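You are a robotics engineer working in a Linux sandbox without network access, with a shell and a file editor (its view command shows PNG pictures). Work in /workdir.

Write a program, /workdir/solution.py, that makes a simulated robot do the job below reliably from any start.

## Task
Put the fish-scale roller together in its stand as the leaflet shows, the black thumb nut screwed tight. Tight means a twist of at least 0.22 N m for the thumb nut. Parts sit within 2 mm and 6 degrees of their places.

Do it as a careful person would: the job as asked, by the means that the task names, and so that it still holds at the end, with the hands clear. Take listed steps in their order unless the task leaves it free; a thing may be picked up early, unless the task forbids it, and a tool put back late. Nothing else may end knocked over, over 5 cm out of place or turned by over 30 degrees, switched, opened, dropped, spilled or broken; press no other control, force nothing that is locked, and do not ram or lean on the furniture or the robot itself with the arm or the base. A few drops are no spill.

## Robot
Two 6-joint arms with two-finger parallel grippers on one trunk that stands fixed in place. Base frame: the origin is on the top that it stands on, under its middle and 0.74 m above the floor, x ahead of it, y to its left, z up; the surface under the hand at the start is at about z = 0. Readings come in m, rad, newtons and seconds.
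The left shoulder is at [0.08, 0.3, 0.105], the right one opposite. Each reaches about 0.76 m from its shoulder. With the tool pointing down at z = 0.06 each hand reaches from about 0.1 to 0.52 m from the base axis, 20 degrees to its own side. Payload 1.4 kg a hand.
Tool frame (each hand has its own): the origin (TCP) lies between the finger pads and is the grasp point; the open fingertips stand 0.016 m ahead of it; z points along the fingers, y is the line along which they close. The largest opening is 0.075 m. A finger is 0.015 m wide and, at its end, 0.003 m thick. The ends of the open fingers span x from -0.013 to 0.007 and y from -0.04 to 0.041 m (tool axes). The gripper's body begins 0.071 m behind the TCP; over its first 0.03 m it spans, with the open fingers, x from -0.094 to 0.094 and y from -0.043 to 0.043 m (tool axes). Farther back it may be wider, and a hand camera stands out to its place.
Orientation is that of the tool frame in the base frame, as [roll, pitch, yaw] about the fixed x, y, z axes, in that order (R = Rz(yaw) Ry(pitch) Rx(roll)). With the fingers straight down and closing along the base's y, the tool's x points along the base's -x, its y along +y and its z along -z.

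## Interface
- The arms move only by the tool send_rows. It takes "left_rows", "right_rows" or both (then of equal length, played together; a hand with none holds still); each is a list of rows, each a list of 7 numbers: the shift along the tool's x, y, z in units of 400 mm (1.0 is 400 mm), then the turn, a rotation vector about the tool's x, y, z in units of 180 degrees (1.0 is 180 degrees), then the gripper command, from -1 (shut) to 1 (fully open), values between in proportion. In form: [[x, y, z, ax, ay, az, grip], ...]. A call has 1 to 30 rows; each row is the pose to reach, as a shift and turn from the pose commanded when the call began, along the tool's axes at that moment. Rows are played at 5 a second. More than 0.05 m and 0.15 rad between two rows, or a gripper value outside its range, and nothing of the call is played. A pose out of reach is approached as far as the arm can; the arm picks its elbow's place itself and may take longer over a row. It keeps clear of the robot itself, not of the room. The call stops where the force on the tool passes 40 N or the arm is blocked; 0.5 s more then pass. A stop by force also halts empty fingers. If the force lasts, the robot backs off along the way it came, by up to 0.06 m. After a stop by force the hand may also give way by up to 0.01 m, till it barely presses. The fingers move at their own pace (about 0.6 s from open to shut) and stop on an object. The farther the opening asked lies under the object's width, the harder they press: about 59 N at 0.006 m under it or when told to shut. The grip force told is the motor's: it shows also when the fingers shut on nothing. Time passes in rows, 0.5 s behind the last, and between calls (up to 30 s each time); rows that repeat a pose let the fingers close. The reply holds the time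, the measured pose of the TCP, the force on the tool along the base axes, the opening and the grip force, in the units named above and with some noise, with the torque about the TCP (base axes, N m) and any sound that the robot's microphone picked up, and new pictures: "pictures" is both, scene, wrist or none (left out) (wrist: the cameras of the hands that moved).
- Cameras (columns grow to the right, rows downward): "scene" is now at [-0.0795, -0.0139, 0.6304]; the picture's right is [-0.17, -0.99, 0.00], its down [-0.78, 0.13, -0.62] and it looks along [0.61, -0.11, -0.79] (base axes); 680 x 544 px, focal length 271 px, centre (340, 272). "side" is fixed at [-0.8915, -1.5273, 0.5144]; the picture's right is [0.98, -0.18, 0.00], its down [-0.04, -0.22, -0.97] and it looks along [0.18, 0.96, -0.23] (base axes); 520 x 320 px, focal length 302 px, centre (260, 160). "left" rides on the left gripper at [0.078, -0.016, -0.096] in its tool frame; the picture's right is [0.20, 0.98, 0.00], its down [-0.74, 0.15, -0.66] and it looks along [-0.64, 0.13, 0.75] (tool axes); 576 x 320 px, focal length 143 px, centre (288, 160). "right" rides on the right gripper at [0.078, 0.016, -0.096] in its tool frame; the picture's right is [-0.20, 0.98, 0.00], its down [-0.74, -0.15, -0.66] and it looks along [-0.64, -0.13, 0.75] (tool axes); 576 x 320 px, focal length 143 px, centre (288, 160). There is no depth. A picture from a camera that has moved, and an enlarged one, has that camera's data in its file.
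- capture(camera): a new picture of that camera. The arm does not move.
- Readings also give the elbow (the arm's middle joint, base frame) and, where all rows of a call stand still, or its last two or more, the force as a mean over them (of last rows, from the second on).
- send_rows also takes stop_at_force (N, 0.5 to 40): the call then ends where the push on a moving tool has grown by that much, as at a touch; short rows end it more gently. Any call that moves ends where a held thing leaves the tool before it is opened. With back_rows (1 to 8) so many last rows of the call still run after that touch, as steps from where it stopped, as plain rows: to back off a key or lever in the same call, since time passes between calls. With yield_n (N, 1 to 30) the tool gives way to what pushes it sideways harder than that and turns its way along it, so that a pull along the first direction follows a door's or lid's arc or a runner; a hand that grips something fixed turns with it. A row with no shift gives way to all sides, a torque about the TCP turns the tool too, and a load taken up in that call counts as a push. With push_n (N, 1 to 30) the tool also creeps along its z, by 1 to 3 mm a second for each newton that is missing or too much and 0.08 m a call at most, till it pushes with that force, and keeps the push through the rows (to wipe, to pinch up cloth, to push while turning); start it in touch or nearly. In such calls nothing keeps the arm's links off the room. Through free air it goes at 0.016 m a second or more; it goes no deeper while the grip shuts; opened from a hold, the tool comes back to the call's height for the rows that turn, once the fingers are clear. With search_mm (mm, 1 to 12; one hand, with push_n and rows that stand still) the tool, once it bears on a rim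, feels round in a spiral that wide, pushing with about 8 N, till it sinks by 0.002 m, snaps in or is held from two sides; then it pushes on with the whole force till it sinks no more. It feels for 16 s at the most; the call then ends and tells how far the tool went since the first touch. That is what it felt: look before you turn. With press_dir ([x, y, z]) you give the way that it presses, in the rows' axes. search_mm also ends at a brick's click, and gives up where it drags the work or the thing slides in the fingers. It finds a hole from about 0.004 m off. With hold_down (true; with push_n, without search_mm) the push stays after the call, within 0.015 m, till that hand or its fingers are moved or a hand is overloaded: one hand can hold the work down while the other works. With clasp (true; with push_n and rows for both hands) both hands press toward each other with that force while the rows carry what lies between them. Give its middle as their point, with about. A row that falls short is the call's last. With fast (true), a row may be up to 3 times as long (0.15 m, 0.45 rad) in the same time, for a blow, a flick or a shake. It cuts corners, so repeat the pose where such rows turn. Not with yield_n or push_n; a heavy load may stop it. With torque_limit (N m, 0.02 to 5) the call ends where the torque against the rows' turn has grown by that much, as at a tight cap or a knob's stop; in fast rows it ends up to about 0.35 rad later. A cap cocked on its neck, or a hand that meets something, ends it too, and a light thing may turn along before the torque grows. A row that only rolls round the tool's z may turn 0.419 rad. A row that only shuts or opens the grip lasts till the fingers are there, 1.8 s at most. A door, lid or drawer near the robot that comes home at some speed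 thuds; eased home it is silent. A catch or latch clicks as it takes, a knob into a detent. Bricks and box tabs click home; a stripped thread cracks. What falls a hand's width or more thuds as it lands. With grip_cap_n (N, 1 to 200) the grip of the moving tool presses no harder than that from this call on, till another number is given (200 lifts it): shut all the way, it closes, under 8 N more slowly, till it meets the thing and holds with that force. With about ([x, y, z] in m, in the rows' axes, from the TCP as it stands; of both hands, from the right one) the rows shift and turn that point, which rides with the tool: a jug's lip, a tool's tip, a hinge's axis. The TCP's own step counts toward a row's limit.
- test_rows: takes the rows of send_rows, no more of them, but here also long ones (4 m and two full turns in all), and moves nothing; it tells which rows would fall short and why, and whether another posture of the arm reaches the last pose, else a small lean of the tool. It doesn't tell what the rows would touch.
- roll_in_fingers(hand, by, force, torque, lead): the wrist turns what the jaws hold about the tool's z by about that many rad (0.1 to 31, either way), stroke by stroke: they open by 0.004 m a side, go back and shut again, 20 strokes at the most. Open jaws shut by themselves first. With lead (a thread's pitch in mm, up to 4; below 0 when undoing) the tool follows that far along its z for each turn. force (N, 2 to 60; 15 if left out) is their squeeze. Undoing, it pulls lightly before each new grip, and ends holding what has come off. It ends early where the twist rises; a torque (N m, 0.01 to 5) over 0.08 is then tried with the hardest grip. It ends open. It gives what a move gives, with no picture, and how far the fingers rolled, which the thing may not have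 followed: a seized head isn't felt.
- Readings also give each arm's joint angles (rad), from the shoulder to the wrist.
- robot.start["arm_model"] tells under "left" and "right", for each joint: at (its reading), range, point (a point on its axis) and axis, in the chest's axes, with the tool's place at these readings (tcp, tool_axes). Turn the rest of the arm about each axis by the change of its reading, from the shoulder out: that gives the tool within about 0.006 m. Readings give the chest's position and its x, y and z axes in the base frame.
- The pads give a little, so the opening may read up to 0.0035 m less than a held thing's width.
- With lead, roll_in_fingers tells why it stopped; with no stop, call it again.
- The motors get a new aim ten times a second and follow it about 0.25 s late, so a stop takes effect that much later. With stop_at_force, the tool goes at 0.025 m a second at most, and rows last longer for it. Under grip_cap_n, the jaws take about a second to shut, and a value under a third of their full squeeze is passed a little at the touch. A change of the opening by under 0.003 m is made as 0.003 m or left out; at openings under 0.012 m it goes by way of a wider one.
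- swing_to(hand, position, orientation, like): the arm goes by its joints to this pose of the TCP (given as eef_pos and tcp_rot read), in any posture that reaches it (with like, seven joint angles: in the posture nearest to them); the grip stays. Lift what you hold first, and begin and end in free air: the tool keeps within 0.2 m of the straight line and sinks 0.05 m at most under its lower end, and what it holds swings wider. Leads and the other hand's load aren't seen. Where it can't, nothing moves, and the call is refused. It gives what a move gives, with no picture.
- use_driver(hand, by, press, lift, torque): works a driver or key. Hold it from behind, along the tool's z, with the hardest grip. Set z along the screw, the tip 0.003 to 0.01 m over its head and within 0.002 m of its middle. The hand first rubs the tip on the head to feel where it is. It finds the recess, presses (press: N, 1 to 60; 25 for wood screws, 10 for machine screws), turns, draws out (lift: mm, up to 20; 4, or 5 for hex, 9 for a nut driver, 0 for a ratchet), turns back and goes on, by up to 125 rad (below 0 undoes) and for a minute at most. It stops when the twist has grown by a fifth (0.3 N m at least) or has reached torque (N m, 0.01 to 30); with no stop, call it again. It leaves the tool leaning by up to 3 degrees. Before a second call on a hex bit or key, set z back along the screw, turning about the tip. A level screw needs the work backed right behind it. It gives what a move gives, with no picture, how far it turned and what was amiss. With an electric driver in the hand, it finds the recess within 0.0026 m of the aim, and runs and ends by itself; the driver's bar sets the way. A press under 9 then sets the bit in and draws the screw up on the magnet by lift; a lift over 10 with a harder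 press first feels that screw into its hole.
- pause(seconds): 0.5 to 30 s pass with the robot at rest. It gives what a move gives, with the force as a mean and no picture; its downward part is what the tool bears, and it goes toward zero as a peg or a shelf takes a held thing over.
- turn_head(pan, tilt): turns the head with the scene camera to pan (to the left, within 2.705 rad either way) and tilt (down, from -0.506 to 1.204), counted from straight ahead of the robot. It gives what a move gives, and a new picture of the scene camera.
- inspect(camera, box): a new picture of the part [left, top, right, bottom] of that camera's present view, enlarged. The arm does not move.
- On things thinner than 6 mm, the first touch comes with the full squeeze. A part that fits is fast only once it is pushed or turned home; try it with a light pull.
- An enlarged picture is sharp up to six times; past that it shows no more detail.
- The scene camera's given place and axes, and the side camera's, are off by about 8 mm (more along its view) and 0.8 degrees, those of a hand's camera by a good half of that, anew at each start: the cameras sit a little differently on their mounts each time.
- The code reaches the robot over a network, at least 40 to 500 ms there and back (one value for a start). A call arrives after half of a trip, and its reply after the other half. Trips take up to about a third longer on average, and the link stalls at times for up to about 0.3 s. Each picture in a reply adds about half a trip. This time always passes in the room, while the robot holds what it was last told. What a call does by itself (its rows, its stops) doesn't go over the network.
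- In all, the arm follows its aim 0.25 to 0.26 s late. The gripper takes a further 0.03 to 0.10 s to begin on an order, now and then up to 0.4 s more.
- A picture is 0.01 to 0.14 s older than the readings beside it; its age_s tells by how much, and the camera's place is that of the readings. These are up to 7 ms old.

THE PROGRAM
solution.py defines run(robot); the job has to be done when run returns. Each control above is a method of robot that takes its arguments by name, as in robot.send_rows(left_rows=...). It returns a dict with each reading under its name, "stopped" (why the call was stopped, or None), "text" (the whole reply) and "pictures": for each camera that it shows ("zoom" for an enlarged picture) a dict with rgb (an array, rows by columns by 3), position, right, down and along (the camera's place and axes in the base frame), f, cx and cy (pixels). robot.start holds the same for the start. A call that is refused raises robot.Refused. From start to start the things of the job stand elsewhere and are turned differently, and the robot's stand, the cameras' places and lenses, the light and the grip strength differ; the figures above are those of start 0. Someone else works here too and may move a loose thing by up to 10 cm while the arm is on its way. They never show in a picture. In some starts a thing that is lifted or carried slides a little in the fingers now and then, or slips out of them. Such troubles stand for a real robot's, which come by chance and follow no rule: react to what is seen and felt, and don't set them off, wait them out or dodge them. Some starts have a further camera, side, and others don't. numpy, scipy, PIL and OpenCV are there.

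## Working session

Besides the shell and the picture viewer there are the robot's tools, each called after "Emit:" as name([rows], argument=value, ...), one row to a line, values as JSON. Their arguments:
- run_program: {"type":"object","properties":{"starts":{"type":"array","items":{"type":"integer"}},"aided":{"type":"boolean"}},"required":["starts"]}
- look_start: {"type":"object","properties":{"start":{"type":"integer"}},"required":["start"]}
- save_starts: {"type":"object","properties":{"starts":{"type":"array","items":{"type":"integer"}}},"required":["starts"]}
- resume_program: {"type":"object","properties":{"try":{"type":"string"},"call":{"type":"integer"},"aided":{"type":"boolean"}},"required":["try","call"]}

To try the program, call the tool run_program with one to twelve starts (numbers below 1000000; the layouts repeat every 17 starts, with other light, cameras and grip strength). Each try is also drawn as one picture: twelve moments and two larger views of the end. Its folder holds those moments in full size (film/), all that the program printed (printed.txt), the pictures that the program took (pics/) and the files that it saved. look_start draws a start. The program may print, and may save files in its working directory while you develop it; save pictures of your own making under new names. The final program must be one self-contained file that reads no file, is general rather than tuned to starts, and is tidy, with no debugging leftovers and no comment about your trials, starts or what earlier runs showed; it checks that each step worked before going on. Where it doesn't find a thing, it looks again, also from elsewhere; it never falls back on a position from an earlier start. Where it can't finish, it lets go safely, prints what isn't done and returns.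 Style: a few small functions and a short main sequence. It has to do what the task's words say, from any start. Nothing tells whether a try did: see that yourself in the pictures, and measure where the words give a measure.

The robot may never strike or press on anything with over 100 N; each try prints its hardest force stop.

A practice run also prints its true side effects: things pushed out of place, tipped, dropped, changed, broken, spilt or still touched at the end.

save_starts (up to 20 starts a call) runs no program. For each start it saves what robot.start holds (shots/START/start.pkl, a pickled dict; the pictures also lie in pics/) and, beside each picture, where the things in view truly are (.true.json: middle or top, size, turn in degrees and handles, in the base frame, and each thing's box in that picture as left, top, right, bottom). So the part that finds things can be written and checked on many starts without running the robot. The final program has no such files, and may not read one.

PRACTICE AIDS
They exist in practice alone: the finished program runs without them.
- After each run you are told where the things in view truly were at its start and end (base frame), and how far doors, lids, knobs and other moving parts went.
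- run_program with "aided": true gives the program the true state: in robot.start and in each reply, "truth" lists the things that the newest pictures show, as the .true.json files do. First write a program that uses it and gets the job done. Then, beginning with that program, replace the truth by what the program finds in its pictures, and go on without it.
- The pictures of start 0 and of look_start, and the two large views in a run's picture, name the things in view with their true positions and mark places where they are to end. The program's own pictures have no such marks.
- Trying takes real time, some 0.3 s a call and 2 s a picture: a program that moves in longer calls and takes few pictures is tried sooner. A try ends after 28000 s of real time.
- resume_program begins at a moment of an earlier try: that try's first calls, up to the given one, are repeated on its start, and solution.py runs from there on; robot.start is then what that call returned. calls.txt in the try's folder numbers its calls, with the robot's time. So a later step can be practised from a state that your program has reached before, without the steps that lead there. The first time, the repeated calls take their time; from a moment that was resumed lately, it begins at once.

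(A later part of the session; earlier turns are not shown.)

```bash
cd /workdir; ls; ls src dev | head -120; wc -l src/*; cat src/a_geometry.py src/b_models.py
```

```text
__pycache__
dev
pics
runs
shots
show.py
solution.py
src
start0
dev:
all.sh
arm0.py
base1.py
dbg.py
e1.py
e10.py
e2.py
e3.py
e4.py
e5.py
e6.py
e7.py
e8.py
e9.py
ed.py
fit_003_start0.pkl
fit_004_start12.pkl
fit_004_start16.pkl
fit_004_start3.pkl
fit_004_start8.pkl
g1.py
g2.py
g3.py
geo.py
h1.py
h2.py
h3.py
h4.py
j1.py
j2.py
k1.py
kin.py
lay0.pkl
lay1.pkl
lay10.pkl
lay11.pkl
lay12.pkl
lay13.pkl
lay14.pkl
lay15.pkl
lay16.pkl
lay2.pkl
lay3.pkl
lay4.pkl
lay5.pkl
lay6.pkl
lay7.pkl
lay8.pkl
lay9.pkl
lib.py
mk.sh
n1.py
n2.py
n3.py
o1
o2
p1.py
p2.py
p3.py
p4.py
p5.py
quad.py
r1.py
s1.py
t1.py
t2.py
t3.py
t4.py
t5.py
t6.py
t7.py
t8.py
v.py
vis.py

src:
a_geometry.py
b_models.py
c_vision.py
d_robot.py
e_search.py
f_bench.py
g_survey.py
h_plan.py
i_handling.py
  164 src/a_geometry.py
   75 src/b_models.py
  112 src/c_vision.py
  199 src/d_robot.py
   93 src/e_search.py
  100 src/f_bench.py
  103 src/g_survey.py
  106 src/h_plan.py
  120 src/i_handling.py
 1072 total
"""Puts the fish-scale roller together in its stand and screws the thumb nut tight.

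Things are found by fitting their outlines to pictures. Both arms and the head camera are first
calibrated against the stand; each part is then picked, measured in the hand, lined up and set down.
Poses are 4 x 4 matrices in metres; the sizes of things are written in millimetres.
"""
import re

import cv2
import numpy as np
from scipy.optimize import least_squares
from scipy.sparse.csgraph import dijkstra
from scipy.spatial import ConvexHull
from scipy.spatial.transform import Rotation

MM = 1e-3
DEG = np.pi / 180
X, Y, Z = np.eye(3)


class Trouble(Exception):
    """A step did not work out."""


class Blocked(Trouble):
    """The robot would not go the way asked."""


# ---------------------------------------------------------------- poses

def unit(v):
    return v / np.linalg.norm(v, axis=-1, keepdims=True)


def pose(turn=(0, 0, 0), at=(0, 0, 0)):
    """The pose, or array of poses, with this rotation vector and position."""
    turn, at = np.broadcast_arrays(np.asarray(turn, float), np.asarray(at, float))
    T = np.zeros(turn.shape[:-1] + (4, 4))
    T[..., :3, :3] = Rotation.from_rotvec(turn.reshape(-1, 3).copy()).as_matrix().reshape(turn.shape + (3,))
    T[..., :3, 3], T[..., 3, 3] = at, 1
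    return T


def spin(axis, angle):
    return pose(np.multiply.outer(angle, axis))


def shift(at):
    return pose(at=at)


def frame(axes, at):
    return pose(Rotation.from_matrix(np.transpose(axes)).as_rotvec(), at)


inv = np.linalg.inv


def apply(T, points):
    return points @ np.swapaxes(T[..., :3, :3], -1, -2) + (T[..., None, :3, 3] if T.ndim > 2 else T[:3, 3])


def moved(T, step):
    return T @ pose(step[..., :3], step[..., 3:])


def offset(A, B):
    """The turn and shift that lead from A to B, in A's axes."""
    D = inv(A) @ B
    return np.concatenate([Rotation.from_matrix(D[..., :3, :3]).as_rotvec(), D[..., :3, 3]], axis=-1)


def apart(A, B):
    return np.linalg.norm((A - B)[..., :3, 3], axis=-1)


def tilt(T):
    return np.arccos(np.clip(T[..., 2, 2], -1, 1))


# ---------------------------------------------------------------- shapes

def circle(r, z, n=48, at=(0, 0)):
    a = np.arange(n) * 2 * np.pi / n
    return np.c_[at[0] + r * np.cos(a), at[1] + r * np.sin(a), np.full(n, z)] * MM


def rectangle(a, b, z, r=0, at=(0, 0)):
    arc = np.linspace(0, np.pi / 2, 4 if r else 1)
    corners = [np.multiply(sign, (a - r, b - r)) + r * np.c_[np.cos(arc + i * np.pi / 2), np.sin(arc + i * np.pi / 2)]
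               for i, sign in enumerate([(1, 1), (-1, 1), (-1, -1), (1, -1)])]
    return np.c_[np.concatenate(corners) + at, np.full(4 * len(arc), z)] * MM


def loop(points):
    return np.stack([points, np.roll(points, -1, axis=0)], axis=1)


class Solid:
    """The convex hull of some points."""
    dents = 0.25 * MM  # how far the surface may lie inside the hull

    def __init__(self, *points):
        self.points = np.concatenate(points)
        self.planes = np.unique(ConvexHull(self.points).equations.round(7), axis=0)

    def distance(self, points):
        return (self.planes[:, :3] @ points.reshape(-1, 3).T + self.planes[:, 3:]).max(0).reshape(points.shape[:-1])

    def hides(self, eye, points, slack=0.0):
        start = self.planes[:, :3] @ eye + self.planes[:, 3] + slack
        rate = (points - eye) @ self.planes[:, :3].T
        crossing = -start / np.where(abs(rate) < 1e-12, 1e-12, rate)
        return np.where(rate < 0, crossing, 0).max(1) < np.where(rate >= 0, crossing, 1).min(1).clip(max=1)

    def outline(self, pixels):
        return self.points[cv2.convexHull(np.float32(pixels), returnPoints=False)[:, 0]]


class Fluted(Solid):
    """A solid made of loops of 64 points, whose outline follows them into the flutes."""
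    dents = 0.8 * MM

    def outline(self, pixels):
        corners, trace = cv2.convexHull(np.float32(pixels), returnPoints=False)[:, 0], []
        for a, b in zip(corners, np.roll(corners, -1)):
            steps = (b - a + 32) % 64 - 32
            steps = steps if a // 64 == b // 64 and abs(steps) < 8 else 1
            trace += [a - a % 64 + (a + k) % 64 for k in range(0, steps, np.sign(steps))]
        return self.points[trace]


def rod(r, z0, z1, chamfer=0, n=48, at=(0, 0)):
    return Solid(*[circle(r - c, z, n, at) for c, z in ((chamfer, z0), (0, z0 + chamfer), (0, z1 - chamfer), (chamfer, z1))])


def block(a, b, z0, z1, r=0, at=(0, 0)):
    return Solid(rectangle(a, b, z0, r, at), rectangle(a, b, z1, r, at))


class Shape:
    """What a thing shows in a picture: the outlines of its solids, and its creases."""

    def __init__(self, solids, creases=()):
        self.solids, self.creases = list(solids), list(creases)

    def edges(self, view, T, screens=(), gap=5):
        """Visible edge points: in the thing's frame, in the picture, and their normals there."""
        M = inv(view.T) @ T
        lines = np.concatenate([loop(solid.outline(view.pixels(apply(M, solid.points)))) for solid in self.solids] + self.creases)
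        along = np.diff(view.pixels(apply(M, lines)), axis=1)[:, 0]
        length = np.linalg.norm(along, axis=1).clip(1e-6, 1500)
        ends = np.cumsum(length)
        marks = np.arange(gap / 2, ends[-1], max(gap, ends[-1] / 900))
        i = np.searchsorted(ends, marks)
        points = lines[i, 1] + (lines[i, 0] - lines[i, 1]) * ((ends[i] - marks) / length[i])[:, None]
        seen = view.shows(apply(T, points))
        for solid in self.solids:
            seen[seen] = ~solid.hides(inv(M)[:3, 3], points[seen], solid.dents)
        for solid, P in screens:
            seen[seen] = ~solid.hides(apply(inv(P), view.T[:3, 3]), apply(inv(P) @ T, points[seen]), -1.5 * MM)
        return points[seen], view.pixels(apply(M, points[seen])), unit(along[i[seen], ::-1] * (1, -1) + 1e-9)


# ---------------------------------------------------------------- the things of the job

class Thing:
    """A thing of the job. Its frame lies in the middle of its underside; T is None while it is not found."""

    def __init__(self, name, shape, bulk, turns):
        self.name, self.shape, self.bulk, self.turns, self.T = name, shape, bulk, turns, None
        self.points = np.concatenate([solid.points for solid in bulk])


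class Part(Thing):
    """A part of the roller. It may be held at any of its bands (width, height), and ends with its underside at seat."""

    def __init__(self, name, shape, bulk, turns, colour, bands, seat):
        super().__init__(name, shape, bulk, turns)
        self.colour, self.bands, self.seat = colour, np.multiply(bands, MM), seat * MM
        self.width, self.height = 2 * self.points[:, 0].max(), self.points[:, 2].max()
        self.middle = bulk[0].points.mean(0)
        self.missed = []  # places where a hand went for it in vain


def ring(name, colour, width, height, seat):
    r = width / 2
    shape = Shape([rod(r, 0, height, 0.6)], [loop(circle(radius, z)) for z in (height, 0) for radius in (r - 0.6, 6.1)])
    bands = [(width, z) for z in np.linspace(height / 2, height - 2.5, 3)]
    return Part(name, shape, [rod(r + 0.4, 0, height, n=12)], 0, colour, bands, seat)


def make_handle():
    grip = Solid(rectangle(8.5, 8.5, -2, 1), rectangle(12, 12, 1.6, 4), rectangle(12, 12, 75.6, 4))
    collar = Solid(circle(13.7, 75.6), circle(16, 79.2), circle(16, 83.5), circle(15.5, 84))
    shape = Shape([grip, collar, rod(4.9, 84, 152, 0.8), rod(3.6, 152, 164, 0.7)], [loop(circle(15.5, 84)), loop(rectangle(12, 12, 1.6, 4))])
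    bulk = [block(12, 12, 0, 78, 4), rod(16.4, 78, 84, n=12), rod(5.3, 84, 164, n=8)]
    return Part("handle", shape, bulk, 4, (-0.1, -0.8, 0.1), [(32, 81), (10, 102), (10, 124), (29, 50), (29, 28)], 12)


def make_nut():
    flutes = 1 + np.outer(0.034 * np.cos(np.arange(64) * np.pi / 4), (1, 1, 0))
    shape = Shape([Fluted(circle(17, 0.7, 64) * flutes, circle(17, 16.5, 64) * flutes, circle(14.2, 20, 64))], [loop(circle(4.5, 0))])
    return Part("thumb nut", shape, [rod(17, 0, 20, n=12)], 8, "black", [(34, 11), (34, 14), (34, 17)], 164)


def make_parts():
    """The parts in the leaflet's order."""
    return [make_handle(),
            ring("lower stitch disc", "white", 47.9, 8, 96),
            ring("narrow spacer", (-0.7, 0, 0.4), 34, 10, 104),
            ring("scale drum", (0.7, 0.1, -0.9), 45, 26, 114),
            ring("wide spacer", (-0.45, 0.25, -0.5), 34, 16, 140),
            ring("upper stitch disc", "white", 47.9, 8, 156),
            make_nut()]


def make_stand():
    creases = [loop(rectangle(50, 50, 45)), loop(rectangle(12.45, 12.45, 45))]
    return Thing("stand", Shape([], creases), [block(65, 65, 0, 8), block(50, 50, 8, 45)], 4)


def make_pan():
    creases = [loop(rectangle(114, 159, 14, 14)), loop(rectangle(95, 135, 8, at=(-6, -9))),
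               loop(rectangle(25, 25, 32, at=(-15, 95))), loop(rectangle(13, 13, 32, at=(-15, 95)))]
    corners = np.array([(115, 151), (106, 160), (-106, 160), (-115, 151), (-115, -151), (-106, -160), (106, -160), (115, -151)])
    rim = [Solid(*[np.c_[ends * k, [z, z]] * MM for k in (0.965, 1) for z in (0, 15)]) for ends in loop(corners)]
    pegs = [Solid(circle(11, 8, 8, at), circle(11, 18, 8, at), circle(4.5, 25, 8, at))
            for at in ((-60, 20), (45, 20), (-60, -45), (-60, -110), (45, -110))]
    return Thing("pan", Shape([], creases), [block(108, 153, 0, 8, 14), block(25, 25, 8, 32, at=(-15, 95)), *rim, *pegs], 1)


def make_leaflet():
    def panel(half, low, high):
        return loop(np.array([(x, 0.4545 * up - 96.5, 0.892 * up) for x, up in ((-half, low), (half, low), (half, high), (-half, high))]) * MM)
    bulk = Solid(rectangle(210, 97, 0), rectangle(210, 2, 266, at=(0, 39)))
    return Thing("leaflet", Shape([], [panel(210, 0, 297), panel(200, 10, 267), panel(200, 97, 182)]), [bulk], 1)
```

```bash
cd /workdir; cat src/c_vision.py src/d_robot.py
```

```text
# ---------------------------------------------------------------- pictures

FINEST = 0.3 * MM  # pictures are shrunk till a pixel spans at least this


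def camera_pose(picture):
    return frame([picture["right"], picture["down"], picture["along"]], picture["position"])


class View:
    """A picture together with the pose of its camera."""

    def __init__(self, picture, T, eye=None, depth=1.0):
        scale = min(1, round(32 * depth / FINEST / picture["f"]) / 32)
        self.T, self.eye, self.f, self.grains = T, eye, picture["f"] * scale, {}
        self.picture, self.depth = picture, depth  #DBG
        self.centre = np.array([picture["cx"], picture["cy"]]) * scale - 0.5
        self.rgb = cv2.resize(np.asarray(picture["rgb"], np.float32) / 255, None, fx=scale, fy=scale, interpolation=cv2.INTER_AREA)
        self.size = np.array(self.rgb.shape[1::-1])
        self.lab = cv2.GaussianBlur(cv2.cvtColor(self.rgb, cv2.COLOR_RGB2Lab), (0, 0), 0.7) * np.float32([1, 1.5, 1.5])

    def pixels(self, local):
        return local[..., :2] / np.maximum(local[..., 2:], 1e-3) * self.f + self.centre

    def project(self, points):
        return self.pixels(apply(inv(self.T), points))

    def shows(self, points):
        uv = self.project(points)
        return ((uv > 3) & (uv < self.size - 4)).all(-1)

    def ground(self, uv, z):
        """The points at height z that these pixels show."""
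        d = (np.asarray(uv, float) - self.centre) / self.f
        ray = np.concatenate([d, np.ones_like(d[..., :1])], axis=-1) @ self.T[:3, :3].T
        return self.T[:3, 3] + ray * (z - self.T[2, 3]) / ray[..., 2:]

    def grain(self, scale):
        if scale not in self.grains:
            self.grains[scale] = grain(self.lab, scale)
        return self.grains[scale]


def grain(image, scale):
    """Which way the edges of an image run, at a scale in pixels: the cosine and sine of twice their normal's angle."""
    soft = cv2.GaussianBlur(image, (0, 0), 0.6 * scale) * scale
    twice = np.sum((cv2.Sobel(soft, -1, 1, 0) + 1j * cv2.Sobel(soft, -1, 0, 1)) ** 2, axis=2)
    twice /= abs(twice) + 200
    return cv2.GaussianBlur(np.float32(np.dstack([twice.real, twice.imag])), (0, 0), 0.7 * scale)


def sample(image, uv):
    grid = np.float32(uv).reshape(-1, uv.shape[-2], 2)
    values = cv2.remap(image, grid[..., 0], grid[..., 1], cv2.INTER_LINEAR, borderMode=cv2.BORDER_REPLICATE)
    return values.reshape(*uv.shape[:-1], -1)


def nearest_edges(view, uv, normals, reach):
    """How far along each normal the picture has its nearest clear edge, and how clear that is."""
    steps = np.arange(-reach - 1, reach + 1.01, 0.5)
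    across = uv[:, None] + steps[:, None] * normals[:, None]
    profile = sum(sample(view.lab, across + k * normals[:, None, ::-1] * (1, -1)) for k in (-1.2, 0, 1.2)) / 3
    slope = np.linalg.norm(profile[:, 2:] - profile[:, :-2], axis=2)
    before, here, after, steps = slope[:, :-2], slope[:, 1:-1], slope[:, 2:], steps[2:-2]
    peak = (here >= before) & (here >= after)
    best = np.arange(len(uv)), (peak * np.sqrt(here) * np.exp(-0.7 * (steps / reach) ** 2)).argmax(1)
    a, b, c = before[best], here[best], after[best]
    fraction = np.clip((c - a) / np.maximum(2 * b - a - c, 1e-6), -1, 1)
    return steps[best[1]] + 0.25 * fraction, np.clip((b - 0.6) / 3, 0, 1) * peak.any(1)


def edge_rates(view, T, points, normals):
    """How the edge points move along their normals as the thing turns and shifts."""
    M = inv(view.T) @ T
    local = apply(M, points)
    rate = (np.c_[normals, -(normals * local[:, :2]).sum(1) / local[:, 2]] * view.f / local[:, 2:]) @ M[:3, :3]
    return np.c_[np.cross(points, rate), rate]


def fit(shape, views, T, reaches=(10, 6, 3, 2), spread=(0.2, 0.2, 0.2, 0.02, 0.02, 0.02), screens=()):
    """Moves a shape onto the edges in the views. Gives its pose, the share of edges that match, and the certainty."""
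    guess, prior = T, np.diag(1 / np.square(spread))
    for reach in reaches:
        found = [(view, *shape.edges(view, T, screens)) for view in views]
        found = [(edge_rates(view, T, points, normals), *nearest_edges(view, uv, normals, reach))
                 for view, points, uv, normals in found if len(points) > 8]
        if not found:
            return T, 0.0, prior
        rates, miss, clear = map(np.concatenate, zip(*found))
        step, pull = np.zeros(6), prior @ offset(guess, T)
        for scale in np.geomspace(reach / 1.5, max(0.5, reach / 5), 6):
            weight = clear / (1 + ((miss - rates @ step) / scale) ** 2) ** 2 / (2 * scale) ** 2
            certainty = rates.T @ (rates * weight[:, None]) + prior
            step = np.linalg.solve(certainty, rates.T @ (weight * miss) - pull)
        T = moved(T, step)
    return T, np.mean((abs(miss - rates @ step) < 1) & (clear > 0.2)), certainty


def slide(shape, view, T, span, screens=()):
    """Shifts a shape across the view, by up to span, to where its edges match best. Gives its pose and a score."""
    points, uv, normals = shape.edges(view, T, screens, gap=7)
    if len(points) <= 8:
        return T, 0.0
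    metres = apply(inv(view.T) @ T, points)[:, 2].mean() / view.f
    stride = int(span / metres / 14) + 1
    steps = np.arange(-span / metres, span / metres + 0.1, stride)
    shifts = np.stack(np.meshgrid(steps, steps), axis=-1).reshape(-1, 2)
    twice = (normals @ (1, 1j)) ** 2
    score = (sample(view.grain(stride), uv + shifts[:, None]) * np.c_[twice.real, twice.imag]).sum(2).clip(0).mean(1)
    return shift(view.T[:3, :2] @ shifts[score.argmax()] * metres) @ T, score.max()


# ---------------------------------------------------------------- the robot

JOINTS = [0, 1, 3, 4, 5, 6]
POINTING_DOWN = spin(Y, np.pi)
WIDEST = 75 * MM

# Balls (x, z, radius) that cover a finger, and (x, y, z, radius) that cover the gripper and its camera.
FINGER_BALLS = np.array([(6, 14.5, 1.5), (5.5, 9, 2), (5, 3, 2.5), (4.5, -4, 3), (3.5, -11, 4), (2, -20, 5.5),
                         (0, -31, 8), (-3, -45, 11), (-3, 14.5, 1.5), (-8, 9, 2), (-12, 3, 2), (-17, -4, 2),
                         (-23, -11, 2), (-32, -18, 2), (-44, -26, 3), (-58, -34, 3), (-73, -40, 3), (-90, -47, 4),
                         (-4, 0, 2.5), (-12, -18, 4), (-25, -34, 6), (-48, -46, 7)]) * MM
GRIPPER_BALLS = np.array([(x, y, -75, 18) for x in (-77, -55, -33, -11) for y in (-45, -22, 0, 22, 45)]
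                         + [(-45, 0, z, 34) for z in (-105, -135, -165)]
                         + [(86, 14, -106, 22), (86, -14, -106, 22), (50, 0, -116, 16), (15, 0, -116, 14)]) * MM
# Balls round the left hand that the robot keeps off the axis of its upper arm; the right hand's are mirrored.
GUARD_BALLS = np.array([(79, -18, -136, 69), (0, 30, -65, 75), (0, -30, -65, 75)]) * MM


def finger_solids(gap):
    lower = [(7.5, 0, 16), (-4.6, 0, 16), (8, 2.5, 16), (-4.6, 2.5, 16)]
    middle = [(7.5, 0, -11), (8, 7.5, -11), (-25, 0, -11), (-25, 3, -11)]
    upper = [(7.5, 0, -57), (8, 27, -57), (-95, 0, -45), (-95, 3, -57)]
    return [Solid((np.array(middle + end) * MM + Y * gap / 2) * (1, side, 1)) for side in (1, -1) for end in (lower, upper)]


def hand_balls(gap):
    x, z, r = FINGER_BALLS.T
    return np.concatenate([np.c_[x, side * (gap / 2 + r), z, r] for side in (1, -1)] + [GRIPPER_BALLS])


class Eye:
    """A camera of the robot. Its subclasses tell where it is."""

    def __init__(self, robot, name):
        picture = robot.start["pictures"][name]
        self.robot, self.name = robot, name
        self.f, self.size = picture["f"], np.array(np.shape(picture["rgb"])[1::-1])

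    def look(self, points=None, margin=0.0):
        """The whole picture, or an enlarged one that holds these points with a margin round them."""
        if points is None:
            return View(self.robot.capture(camera=self.name)["pictures"][self.name], self.camera(), self)
        local = apply(inv(self.camera()), np.atleast_2d(points))
        depth = np.maximum(local[:, 2:], 0.03)
        low, high = (np.clip((local[:, :2] + m) / depth * self.f + self.size / 2, 0, self.size) for m in (-margin, margin))
        half = self.size / 2 * np.clip(((high.max(0) - low.min(0)) / self.size).max(), 1 / 6, 1)
        middle = np.clip((low.min(0) + high.max(0)) / 2, half, self.size - half)
        box = np.r_[middle - half, middle + half].round().astype(int).tolist()
        return View(self.robot.inspect(camera=self.name, box=box)["pictures"]["zoom"], self.camera(), self, depth.mean())


class Head(Eye):
    ERRORS = np.r_[[0.012] * 3, 0.007, 0.007, 0.014]

    def __init__(self, robot):
        super().__init__(robot, "scene")
        self.mount, self.error, self.q = camera_pose(robot.start["pictures"]["scene"]), np.zeros(6), None

    def camera(self, q=None):
        return moved(self.mount, self.error)


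class Arm(Eye):
    """An arm, steered by its joint readings. Its errors are those of the joints, the foot and the camera mount."""
    ERRORS = np.r_[0.012, 0.012, 0.015, 0.04, 0.04, 0.04, 0.02, 0.02, 0.001, [0.012] * 3, [0.007] * 3, 0.003, 0.003, 0.007]
    SQUARE = np.radians([0, 30, 75, 75, 90, 0])  # the readings with the tool straight ahead and pointing down

    def __init__(self, robot, name):
        super().__init__(robot, name)
        model, chest = robot.start["arm_model"][name], np.array(robot.start["chest position"])
        self.zero, self.limits, points, axes = (np.array(model[key])[JOINTS] for key in ("at", "range", "point", "axis"))
        self.points, self.axes, self.side = points + chest, unit(axes), np.sign(points[0, 1])
        self.tcp = frame(model["tool_axes"], model["tcp"] + chest)
        self.error, self.opening, self.aim, self.refused = np.zeros(18), WIDEST, self.zero, []
        self.sag = np.array([0, -1, -3, 1, 0, 0]) / 1000  # how far the aim must lie beyond the readings that are wanted
        self.load, self.hold = None, None  # the part in the fingers, and its pose in the tool's frame
        self.read(robot.start)
        self.mount = inv(self.chain(self.q)[0]) @ camera_pose(robot.start["pictures"][name])

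    def read(self, reply):
        self.q, self.gap = np.array(reply[self.name + "_joint angles"])[JOINTS], reply[self.name + "_finger_gap"]
        self.force, self.torque = (np.array(reply[self.name + key]) for key in ("_contact_force", "_ft_torque"))
        self.reply = reply  #DBG
        return reply

    def chain(self, q):
        """The tool's pose and the joints' places as the robot itself reckons them."""
        T, joints = np.broadcast_to(np.eye(4), q.shape[:-1] + (4, 4)), []
        for i, (point, axis) in enumerate(zip(self.points, self.axes)):
            joints.append(T[..., :3, :3] @ point + T[..., :3, 3])
            link = spin(axis, q[..., i] - self.zero[i])
            link[..., :3, 3] = point - link[..., :3, :3] @ point
            T = T @ link
        return T @ self.tcp, np.stack(joints, axis=-2)

    def foot(self):
        return moved(shift(self.points[0]), self.error[6:12]) @ shift(-self.points[0])

    def tool(self, q=None):
        return self.foot() @ self.chain((self.q if q is None else q) + self.error[:6])[0]

    def camera(self, q=None):
        return moved(self.tool(q) @ self.mount, self.error[12:])

    def solids(self):
        """The arm's links and hand, without the fingers."""
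        joints, cube = self.chain(self.q)[1], block(35, 35, -35, 35).points
        links = [(Solid(cube + a, cube + b), np.eye(4)) for a, b in zip(joints[:5], joints[1:])]
        hand = [block(55, 60, -190, -57, at=(-42, 0)), block(50, 12, -130, -100, at=(50, 0)), block(20, 32, -128, -88, at=(88, 0))]
        return links + [(solid, self.tool()) for solid in hand]

    def solve(self, T, exact=False):
        """The joint readings for these tool poses, and how far they stay inside the arm's limits (rad)."""
        T = T @ inv(self.tool(self.solve(T)[0])) @ T if exact else T
        home, joints = self.chain(self.SQUARE)
        wrist, targets = np.r_[joints[5, :2], joints[4, 2]], (inv(self.foot()) @ T).reshape(-1, 4, 4) @ inv(home)
        out = targets[:, :3, :3] @ wrist + targets[:, :3, 3] - joints[0]
        heading, radius = np.arctan2(out[:, 1], out[:, 0]), np.hypot(out[:, 0], out[:, 1])
        pitch, sway, roll = Rotation.from_matrix((spin(Z, -heading) @ targets)[:, :3, :3]).as_euler("YXZ").T
        rise, upper, fore, hand = np.diff([*joints[:4], wrist], axis=0) @ (1j, 0, 1)
        span = out[:, 2] + 1j * radius - rise - hand * np.exp(1j * pitch)
        stretch = (abs(span) ** 2 - abs(upper) ** 2 - abs(fore) ** 2) / (2 * abs(upper * fore))
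        elbow = np.arccos(stretch.clip(-1, 1)) - np.angle(fore / upper)
        shoulder = np.angle(span / (upper + fore * np.exp(1j * elbow)))
        q = np.c_[-self.side * heading, shoulder, elbow, pitch - shoulder - elbow, self.side * sway, self.side * roll]
        q += self.SQUARE - self.error[:6]
        room = np.c_[q - self.limits[:, 0], self.limits[:, 1] - q, 1.25 - abs(sway), 2 * (0.985 - stretch), 5 * (radius - 0.05)].min(1)
        return q.reshape(*T.shape[:-2], 6), room.reshape(T.shape[:-2])

    def rows(self, path):
        steps = offset(self.chain(self.aim)[0], self.chain(np.array(path))[0])
        return np.c_[steps[:, 3:] / 0.4, steps[:, :3] / np.pi, [2 * self.opening / WIDEST - 1] * len(path)].tolist()

    def spaced(self, corners, pace=1.0):
        """A path through these joint readings, in steps short enough for one row each."""
        path = [self.aim]
        for q in corners:
            trace = self.chain(np.linspace(path[-1], q, 9))[0]
            step = np.linalg.norm(offset(trace[:-1], trace[1:]).reshape(8, 2, 3), axis=2) / (0.13, 0.04)
            path += list(np.linspace(path[-1], q, int(8 * step.max() / pace) + 2)[1:])
        return np.array(path[1:])

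    def play(self, path, length=30, **options):
        """Sends a path to the robot, piece by piece, each once the robot has found it clear of its own body."""
        for piece in np.array_split(path, -(-len(path) // length)):
            rows = {self.name + "_rows": self.rows(piece)}
            short = re.search(r"fall short: row (\d+)", self.robot.test_rows(**rows)["text"])
            if short:
                self.refused.append(piece[int(short[1]) - 1])
                dbg("REFUSED", short.string[:200], (self.refused[-1] / DEG).round())  #DBG
                raise Blocked("the arm cannot go that way")
            stopped = self.read(self.robot.send_rows(**rows, **options))["stopped"]
            self.aim = self.q if stopped else piece[-1]
            if stopped:
                raise Trouble(stopped)

    def move(self, corners, pace=1.0, **options):
        self.play(self.spaced(corners, pace), 20, **options)

    def tremble(self, strengths):
        """Offsets for a path that keep the joints from sticking; strength 1 is just what their friction holds back."""
        reach = np.linalg.norm(self.chain(self.aim)[1][4, :2] - self.points[0, :2])
        friction = np.array([9, 9 + 18 * reach, -17, 14, 11, 10]) / 1000
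        return np.outer(strengths * (-1) ** np.arange(len(strengths)), friction)

    def ease(self, T, step=5 * MM, free=False):
        """Takes the tool straight to T, where a fading tremble lets it settle. In free air, the sag is noted."""
        here = self.tool(self.aim - self.sag)
        way = offset(here, T)
        count = int(max(np.linalg.norm(way[3:]), 0.1 * np.linalg.norm(way[:3])) / step) + 1
        strengths = np.r_[[1.3] * count, np.linspace(1.8, 0.6, 14), 0]
        path, room = self.solve(moved(here, np.outer(np.minimum(np.arange(1, len(strengths) + 1) / count, 1), way)), exact=True)
        if room[-1] < 0:
            raise Trouble("that is out of reach")
        self.play(path + self.sag + self.tremble(strengths))
        dbg("   ease", ((self.aim - self.q) * 1000).round(), ((self.tool() - T)[:3, 3] * 1000).round(1), self.force)  #DBG
        if free:
            miss = np.clip(path[-1] - self.q, -0.02, 0.02)
            self.sag += miss - 0.7 * miss.clip(-0.005, 0.005)

    def grip(self, opening, force=40):
        self.opening = min(opening, WIDEST)
        self.play([self.aim] * 6, grip_cap_n=force)

    def recentre(self):
        """Makes the robot's own aim equal to the one kept here."""
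        T = self.chain(self.aim)[0]
        angles = Rotation.from_matrix(T[:3, :3]).as_euler("xyz")
        self.read(self.robot.swing_to(hand=self.name, position=T[:3, 3].tolist(), orientation=angles.tolist()))

    def reaching(self, heading, out, z, lean, sway=0.0, roll=0.0):
        """The tool's pose, given from the arm's own foot."""
        return (shift(self.points[0] * (1, 1, 0)) @ spin(Z, heading) @ shift(np.multiply.outer(out, X) + np.multiply.outer(z, Z))
                @ spin(Y, -lean) @ spin(X, sway) @ POINTING_DOWN @ spin(Z, roll))

    def parked(self):
        return self.solve(self.reaching(self.side, 0.21, 0.22, 0.4))[0]
```

```bash
cd /workdir; cat src/e_search.py src/f_bench.py src/g_survey.py
```

```text
# ---------------------------------------------------------------- finding things

CELL = 3 * MM
TOP = np.stack(np.meshgrid(np.arange(-0.06, 0.9, CELL), np.arange(-0.48, 0.66, CELL)), axis=-1)  # the bench, as a map


def from_above(view, image, z):
    return sample(image, view.project(np.dstack([TOP, np.full(TOP.shape[:2], z)])))


def find_upright(thing, view):
    """Tries every place and turn on the bench for a large thing. Gives its pose and how well it matches."""
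    lines = np.concatenate(thing.shape.creases)
    lines = lines[lines[:, 0, 2] == lines[:, 1, 2]]
    pad = int(np.linalg.norm(lines[..., :2], axis=2).max() / CELL) + 2
    maps = {z: np.pad(grain(from_above(view, view.lab, z), 1), ((pad, pad), (pad, pad), (0, 0))) for z in set(lines[:, 0, 2])}
    tries = []
    for yaw in np.arange(0, 2 * np.pi / thing.turns, 3 / pad):
        score = 0
        for z, top in maps.items():
            stencil = np.zeros((2 * pad + 1, 2 * pad + 1, 2), np.float32)
            for a, b in apply(spin(Z, yaw), lines[lines[:, 0, 2] == z])[..., :2] / CELL + pad:
                twice = 2 * np.arctan2(*(b - a)[::-1])
                cv2.line(stencil, a.round().astype(int), b.round().astype(int), (-np.cos(twice), -np.sin(twice)))
            score = score + cv2.matchTemplate(top, stencil, cv2.TM_CCORR)
        if thing.name == "leaflet":
            score *= unit(TOP + 1e-6) @ (-np.sin(yaw), np.cos(yaw)) > 0.7  # its print faces the robot
        tries.append((score.max(), pose(Z * yaw, [*TOP.reshape(-1, 2)[score.argmax()], 0])))
    tries.sort(key=lambda t: -t[0])
    fits = [fit(thing.shape, [view], T, (3, 2, 2), (0.004, 0.004, 0.05, 0.02, 0.02, 0.004)) for _, T in tries[:4]]
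    return max(fits, key=lambda f: f[1])[:2]


def bench_colour(view):
    near = np.c_[TOP[70:290:3, 45:170:3].reshape(-1, 2), np.zeros(74 * 42)]
    return np.median(sample(view.rgb, view.project(near[view.shows(near)])), axis=0)


def likeness(view, colour, plain):
    """How much each pixel looks like this colour, given as the logarithm of its ratio to the bench's colour."""
    ratio = np.log((cv2.GaussianBlur(view.rgb, (0, 0), 0.8) + 0.02) / (plain + 0.02))
    light = ratio.mean(2)
    tint = ratio - light[..., None]
    strength = np.linalg.norm(tint, axis=2) + 1e-6
    if isinstance(colour, str):
        return np.float32(np.clip((light if colour == "white" else -0.8 * light) / 0.25 - 0.6, 0, 1) * np.clip(3 - strength / 0.12, 0, 1))
    return np.float32(np.clip((tint @ unit(colour - np.mean(colour)) / strength - 0.8) / 0.12, 0, 1) * np.clip(strength / 0.15 - 0.8, 0, 1))


def blobs(part, view, plain, screens):
    """The places on the bench that look most like a patch of the part's colour and size."""
    top = from_above(view, likeness(view, part.colour, plain), 0.02)[..., 0]
    places = np.c_[TOP[top > 0], np.full((top > 0).sum(), 0.02)]
    top[top > 0] *= view.shows(places) & ~np.any([solid.hides(apply(inv(T), view.T[:3, 3]), apply(inv(T), places)) for solid, T in screens], axis=0)
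    r = part.width / 2 / CELL
    score = cv2.GaussianBlur(top, (0, 0), 0.8 * r) - 1.5 * cv2.GaussianBlur(top, (0, 0), 2 * r)
    peaks = (score == cv2.dilate(score, np.ones((9, 9)))) & (score > 0.04)
    return [np.r_[at, 0.02] for at in TOP[peaks][np.argsort(-score[peaks])[:6]]]


def attitudes(part):
    """Ways in which a part may stand, lean or lie."""
    long = part.points[:, 2].max() > 0.1
    leans = [(0, 1)] + ([(30, 16), (60, 32), (80, 36), (98, 36)] if long else [(20, 6), (40, 10), (65, 12), (90, 16)])
    return [spin(Z, way) @ spin(Y, lean * DEG) @ spin(Z, turn)
            for lean, ways in leans + [(180, 1)] * (part.turns == 8)
            for way in np.arange(ways) * 2 * np.pi / ways
            for turn in (np.arange(3) * 2 * np.pi / 3 / part.turns if part.turns else [0])]


def stands_out(part, view, T, alike):
    """How much more the part's body shows its colour than the surroundings do."""
    rim = Shape(part.shape.solids[:1]).edges(view, T)[1]
    if len(rim) < 8:
        return 0.0
    inside, outside = (sample(alike, rim.mean(0) + (rim - rim.mean(0)) * k).mean() for k in (0.7, 1.35))
    return inside - outside


def examine(part, view, at, plain, others):
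    """Fits the part, however it lies, to what the view shows round a place. Gives its pose and how well it matches."""
    tries, pixel, alike = [], view.project(at), likeness(view, part.colour, plain)
    for A in attitudes(part):
        height = apply(A, part.middle)[2] - apply(A, part.points)[:, 2].min() + 0.008
        tries.append(slide(part.shape, view, shift(view.ground(pixel, height)) @ A @ shift(-part.middle), 0.012 + part.middle[2] / 2))
    tries.sort(key=lambda t: -t[1])
    fits = [fit(part.shape, [view], T, (6, 4, 3, 2, 2), (0.3, 0.3, 0.3, 0.015, 0.015, 0.015)) for T, _ in tries[:14]]
    fits = [(T, match * min(1, stands_out(part, view, T, alike) / 0.5)) for T, match, _ in fits
            if -0.02 < apply(T, part.points)[:, 2].min() < 0.06
            and all(np.median(solid.distance(apply(inv(P) @ T, part.points))) > -0.002 for solid, P in others)]
    return max([(T, match - 0.04 * tilt(T)) for T, match in fits], key=lambda f: f[1], default=(None, 0.0))


# ---------------------------------------------------------------- the bench

ROOM = [block(1000, 1000, -100, 0), block(1000, 50, 0, 1000, at=(0, 750))]  # the bench top and the wall on its left
BODY = [Solid(circle(40, 0, 8), circle(22, 400, 8, (-65, 0))), rod(52, 0, 12, n=8),  # the head's pole and the arms' feet
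        *[solid for y in (300, -300) for solid in (rod(52, 0, 150, n=8, at=(60, y)), block(36, 100, 0, 22, at=(60, y)))]]


class Bench:
    """The robot, and what it knows of the things before it."""

    def __init__(self, robot):
        self.head, self.arms = Head(robot), [Arm(robot, "left"), Arm(robot, "right")]
        self.stand, self.pan, self.leaflet, self.parts = make_stand(), make_pan(), make_leaflet(), make_parts()
        self.random = np.random.default_rng(0)

    def solids(self, *but):
        things = (self.stand, self.pan, self.leaflet, *self.parts)
        return [(solid, thing.T) for thing in things if thing.T is not None and thing not in but for solid in thing.bulk]

    def screens(self, eye, *but):
        """Whatever may hide a thing from a camera."""
        found = self.solids(*but)
        for arm in self.arms:
            found += [(solid, arm.tool()) for solid in finger_solids(arm.gap + 0.005)] + (arm.solids() if arm is not eye else [])
            if arm.load and arm.load not in but:
                found += [(solid, arm.tool() @ arm.hold) for solid in arm.load.bulk]
        return found

    def risk(self, arm, q, gap, margin=0.0, laden=False):
        """How near each of these postures comes to anything: 0 far off, 1 at a touch."""
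        load = [np.c_[apply(arm.hold, arm.load.points), np.zeros(len(arm.load.points))]] if laden and arm.load else []
        balls, joints = np.concatenate([hand_balls(gap), *load]), arm.chain(q)[1]
        centres = np.concatenate([apply(arm.tool(q), balls[:, :3]), joints[:, 3:5]], axis=1)
        radii = np.r_[balls[:, 3], 0.045, 0.045]
        upper, out = unit(joints[:, 2:3] - joints[:, 1:2]), apply(arm.tool(q), GUARD_BALLS[:, :3] * (1, arm.side, 1)) - joints[:, 1:2]
        along = np.clip((out * upper).sum(2), 0.018, 0.26)[..., None]
        guard = (np.linalg.norm(out - along * upper, axis=2) - GUARD_BALLS[:, 3]).min(1) / 0.004
        refused = [np.linalg.norm(q - posture, axis=1) / 0.04 - 2.5 for posture in arm.refused]
        own = [solid.distance(centres) for solid in BODY]
        others = [solid.distance(centres) for solid in ROOM] + [solid.distance(apply(inv(T), centres)) for solid, T in self.solids()]
        soft = np.where(radii > 0.012, 0.007, 0.003)
        scaled = np.concatenate([(own - radii) / 0.008, (others - radii - np.reshape(margin, (-1, 1))) / soft])
        return np.exp(-np.r_[scaled.min(2), [guard, *refused]].clip(-9)).sum(0)

    def route(self, arm, goal, margin):
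        """Joint readings that lead to the goal, by the shortest clear way through some random postures."""
        ends = np.array([arm.aim, goal])
        limit, places = max(0.6, 1.2 * self.risk(arm, ends, arm.gap, 0, True).max()), arm.tool(ends)[:, :3, 3]

        def clear(q):
            T = arm.tool(q)
            away = np.linalg.norm(T[:, None, :3, 3] - places, axis=2).min(1)
            same, room = arm.solve(T)
            return (self.risk(arm, q, arm.gap, np.minimum(margin, away / 4), True) < limit) & (room > 0) & (abs(same - q).max(1) < 0.02)

        nodes = np.linspace(*ends, 400) + self.random.normal(size=(400, 6)) * self.random.uniform(0.05, 0.5, (400, 1))
        nodes = np.concatenate([ends, nodes[clear(nodes)][:120]])
        cost = np.linalg.norm((nodes[:, None] - nodes) * (3, 3, 3, 2, 2, 1), axis=2) + 0.2
        for _ in range(600):
            before, way = dijkstra(cost, indices=1, return_predecessors=True)[1], [0]
            while before[way[-1]] >= 0:
                way.append(before[way[-1]])
            blocked = [(a, b) for a, b in zip(way, way[1:]) if not clear(np.linspace(nodes[a], nodes[b], int(12 * cost[a, b]))).all()]
            if len(way) == 1:
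                break
            if not blocked:
                return nodes[way[1:]]
            for a, b in blocked:
                cost[a, b] = cost[b, a] = 0
        raise Trouble("no clear way")

    def travel(self, arm, goal, margin=0.02):
        for _ in range(6):
            try:
                return arm.move(self.route(arm, goal, margin), 0.6 if arm.load else 0.9)
            except Blocked:
                continue
        raise Trouble("no clear way")

    def park(self, arm):
        if abs(arm.aim - arm.parked()).max() > 0.2:
            self.travel(arm, arm.parked())
            arm.recentre()

    def viewpoints(self, arm, point, count, margin):
        """Postures, as unlike each other as can be, from which the hand's camera sees a point."""
        heading = np.arctan2(*(point - arm.points[0])[1::-1])
        low, high = (heading - 0.7, 0.15, 0.08, -0.2, -0.6, -1.2), (heading + 0.7, 0.55, 0.28, 1.1, 0.6, 1.2)
        q, room = arm.solve(arm.reaching(*self.random.uniform(low, high, (5000, 6)).T))
        camera = arm.camera(q)
        ray = point - camera[:, :3, 3]
        good = np.flatnonzero((room > 0.15) & ((unit(ray) * unit(camera[:, :3, 2] + 0.3 * camera[:, :3, 1])).sum(1) > 0.9) & (unit(ray)[:, 2] < -0.6))
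        good = good[self.risk(arm, q[good], WIDEST, margin) < 0.2]
        q = q[good[np.argsort(np.linalg.norm(ray[good], axis=1))[:max(count, 2 * len(good) // 3)]]]
        chosen = list(q[:1])
        while 0 < len(chosen) < count:
            chosen.append(q[np.linalg.norm(q[:, None] - chosen, axis=2).min(1).argmax()])
        return chosen


# ---------------------------------------------------------------- keeping track of things

LEVEL = (0.004, 0.004, 0.1, 0.02, 0.02, 0.004)  # how far a thing that stands flat may turn and shift in a fit


def measure(bench, thing, views, guesses, span, spread=None, shape=None, but=()):
    """Fits a thing near the poses that are guessed for it. Gives its pose, or None if it is not seen there."""
    view, shape, screens = views[0], shape or thing.shape, bench.screens(views[0].eye, thing, *but)
    spread = spread or (0.15, 0.15, 0.15 if thing.turns else 0.001, 0.008, 0.008, 0.008)

    def best(starts, reaches):
        return max((fit(shape, views, start, reach + (5, 3, 2, 2), spread, screens) for start in starts for reach in reaches), key=lambda f: f[1])

    found = best([*guesses, *[slide(shape, view, T, span, screens)[0] for T in guesses]], [(), (18, 12, 8)])[0]
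    ray = found[:3, 3] - view.T[:3, 3]
    found, match, _ = best([shift(ray * k) @ found for k in (0, -0.015, 0.015)], [()])
    shown = len(shape.edges(view, found, screens)[0]) / (len(shape.edges(view, found)[0]) + 1)
    dbg("  measure", thing.name, view.eye.name, f"{match:.2f} {shown:.2f}", (offset(guesses[0], found) * U).round(1), *[keep(v, shape, found, screens, thing.name) for v in views])  #DBG
    return found if match > 0.5 and shown > 0.25 else None


def observe(bench, thing, eye, span=0.012):
    """Measures a thing in a new close picture of the place where it should be."""
    view = eye.look(apply(thing.T, thing.points), span + 0.004)
    return measure(bench, thing, [view], [thing.T], span, None if isinstance(thing, Part) else LEVEL, but=[bench.pan])


def search(bench, thing, eye):
    """Looks for a thing in all that a camera shows. Gives its pose or None."""
    view = eye.look()
    if not isinstance(thing, Part):
        T, match = find_upright(thing, view)
        dbg("search", thing.name, eye.name, T[:3, 3] * 1000, round(match, 2))  #DBG
        if thing is bench.leaflet:
            return T if match > 0.55 else None
        return measure(bench, thing, [eye.look(apply(T, thing.points), 0.02)], [T], 0.02, LEVEL)
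    plain, best = bench_colour(view), (None, 0.62)
    for at in blobs(thing, view, plain, bench.screens(eye, thing, bench.stand, bench.pan) + [(solid, np.eye(4)) for solid in BODY]):
        if best[1] < 0.82 and sum(np.linalg.norm((at - place)[:2]) < 0.025 for place in thing.missed) < 2:
            found = examine(thing, eye.look(at, 0.045 + thing.middle[2] / 2), at, plain, bench.solids(thing))
            dbg("search", thing.name, eye.name, at * 1000, round(found[1], 2))  #DBG
            best = max(best, found, key=lambda f: f[1])
    return best[0]


def locate(bench, thing):
    """Sees with the head's camera whether a thing is where it was, and searches for it if not."""
    T = None if thing.T is None else observe(bench, thing, bench.head)
    thing.T = search(bench, thing, bench.head) if T is None else T


def hunt(bench, thing):
    """Looks for a thing that the head has not found, with the hands' cameras from several places."""
    for arm in bench.arms:
        for heading, out in ((-1.3, 0.25), (-0.6, 0.3), (0.1, 0.25), (0.8, 0.2)):
            if thing.T is None:
                bench.travel(arm, arm.solve(arm.reaching(arm.side * heading, out, 0.24, 0.3))[0])
                thing.T = search(bench, thing, arm)
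        bench.park(arm)
    if thing.T is None:
        raise Trouble(f"the {thing.name} is nowhere to be seen")


def calibrate(bench):
    """Finds the errors of the arms and cameras from looks at the stand."""
    stand, eyes, sightings = bench.stand, [bench.head, *bench.arms], []
    first = pose(Z * offset(np.eye(4), stand.T)[2], stand.T[:3, 3] * (1, 1, 0))

    def misfits(x):
        stand.T = moved(first, np.r_[0, 0, x[:3] * 0.01, 0])
        for eye, error in zip(eyes, np.split(x[3:], [6, 24])):
            eye.error = error * eye.ERRORS
        return np.concatenate([x[3:]] + [weight @ offset(eye.camera(q) @ seen, stand.T) for eye, q, seen, weight in sightings])

    def sight(eye, x):
        view, screens = eye.look(apply(stand.T, stand.points), 0.02), bench.screens(eye, stand)
        starts = [slide(stand.shape, view, moved(stand.T, np.r_[0, 0, turn, 0, 0, rise]), 0.05, screens)[0]
                  for turn in (-0.06, 0, 0.06) for rise in (-0.015, 0, 0.015)]
        T, match, certainty = max((fit(stand.shape, [view], T, (20, 14, 10, 6, 3, 2, 2), screens=screens) for T in starts), key=lambda f: f[1])
        dbg("sight", eye.name, round(match, 2), offset(stand.T, T) * U)  #DBG
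        if match > 0.93:
            doubt = inv(certainty) + np.diag(np.square([0.002] * 3 + [0.0006] * 3))
            sightings.append((eye, eye.q, inv(view.T) @ T, inv(np.linalg.cholesky(doubt))))
            x = least_squares(misfits, x, loss="soft_l1", f_scale=2, max_nfev=6).x
            misfits(x)
        return x

    before = inv(bench.head.camera()) @ stand.T
    x = sight(bench.head, np.zeros(45))
    for arm in bench.arms:
        for q in bench.viewpoints(arm, apply(stand.T, Z * 0.045), 14, 0.04):
            if sum(sighting[0] is arm for sighting in sightings) < 8:
                bench.travel(arm, q, 0.05)
                x = sight(arm, x)
        bench.park(arm)
        T = observe(bench, stand, bench.head)
        if T is None or apart(bench.head.camera() @ before, T) > 0.006:
            raise Trouble("the stand has moved")
        if sum(sighting[0] is arm for sighting in sightings) < 4:
            raise Trouble(f"the {arm.name} hand's camera does not see the stand well")
    dbg("calibrated", np.square(misfits(x)).sum(), len(sightings), stand.T[:3, 3] * 1000, *["\n" + str(e.error * 1000) for e in eyes])  #DBG
```

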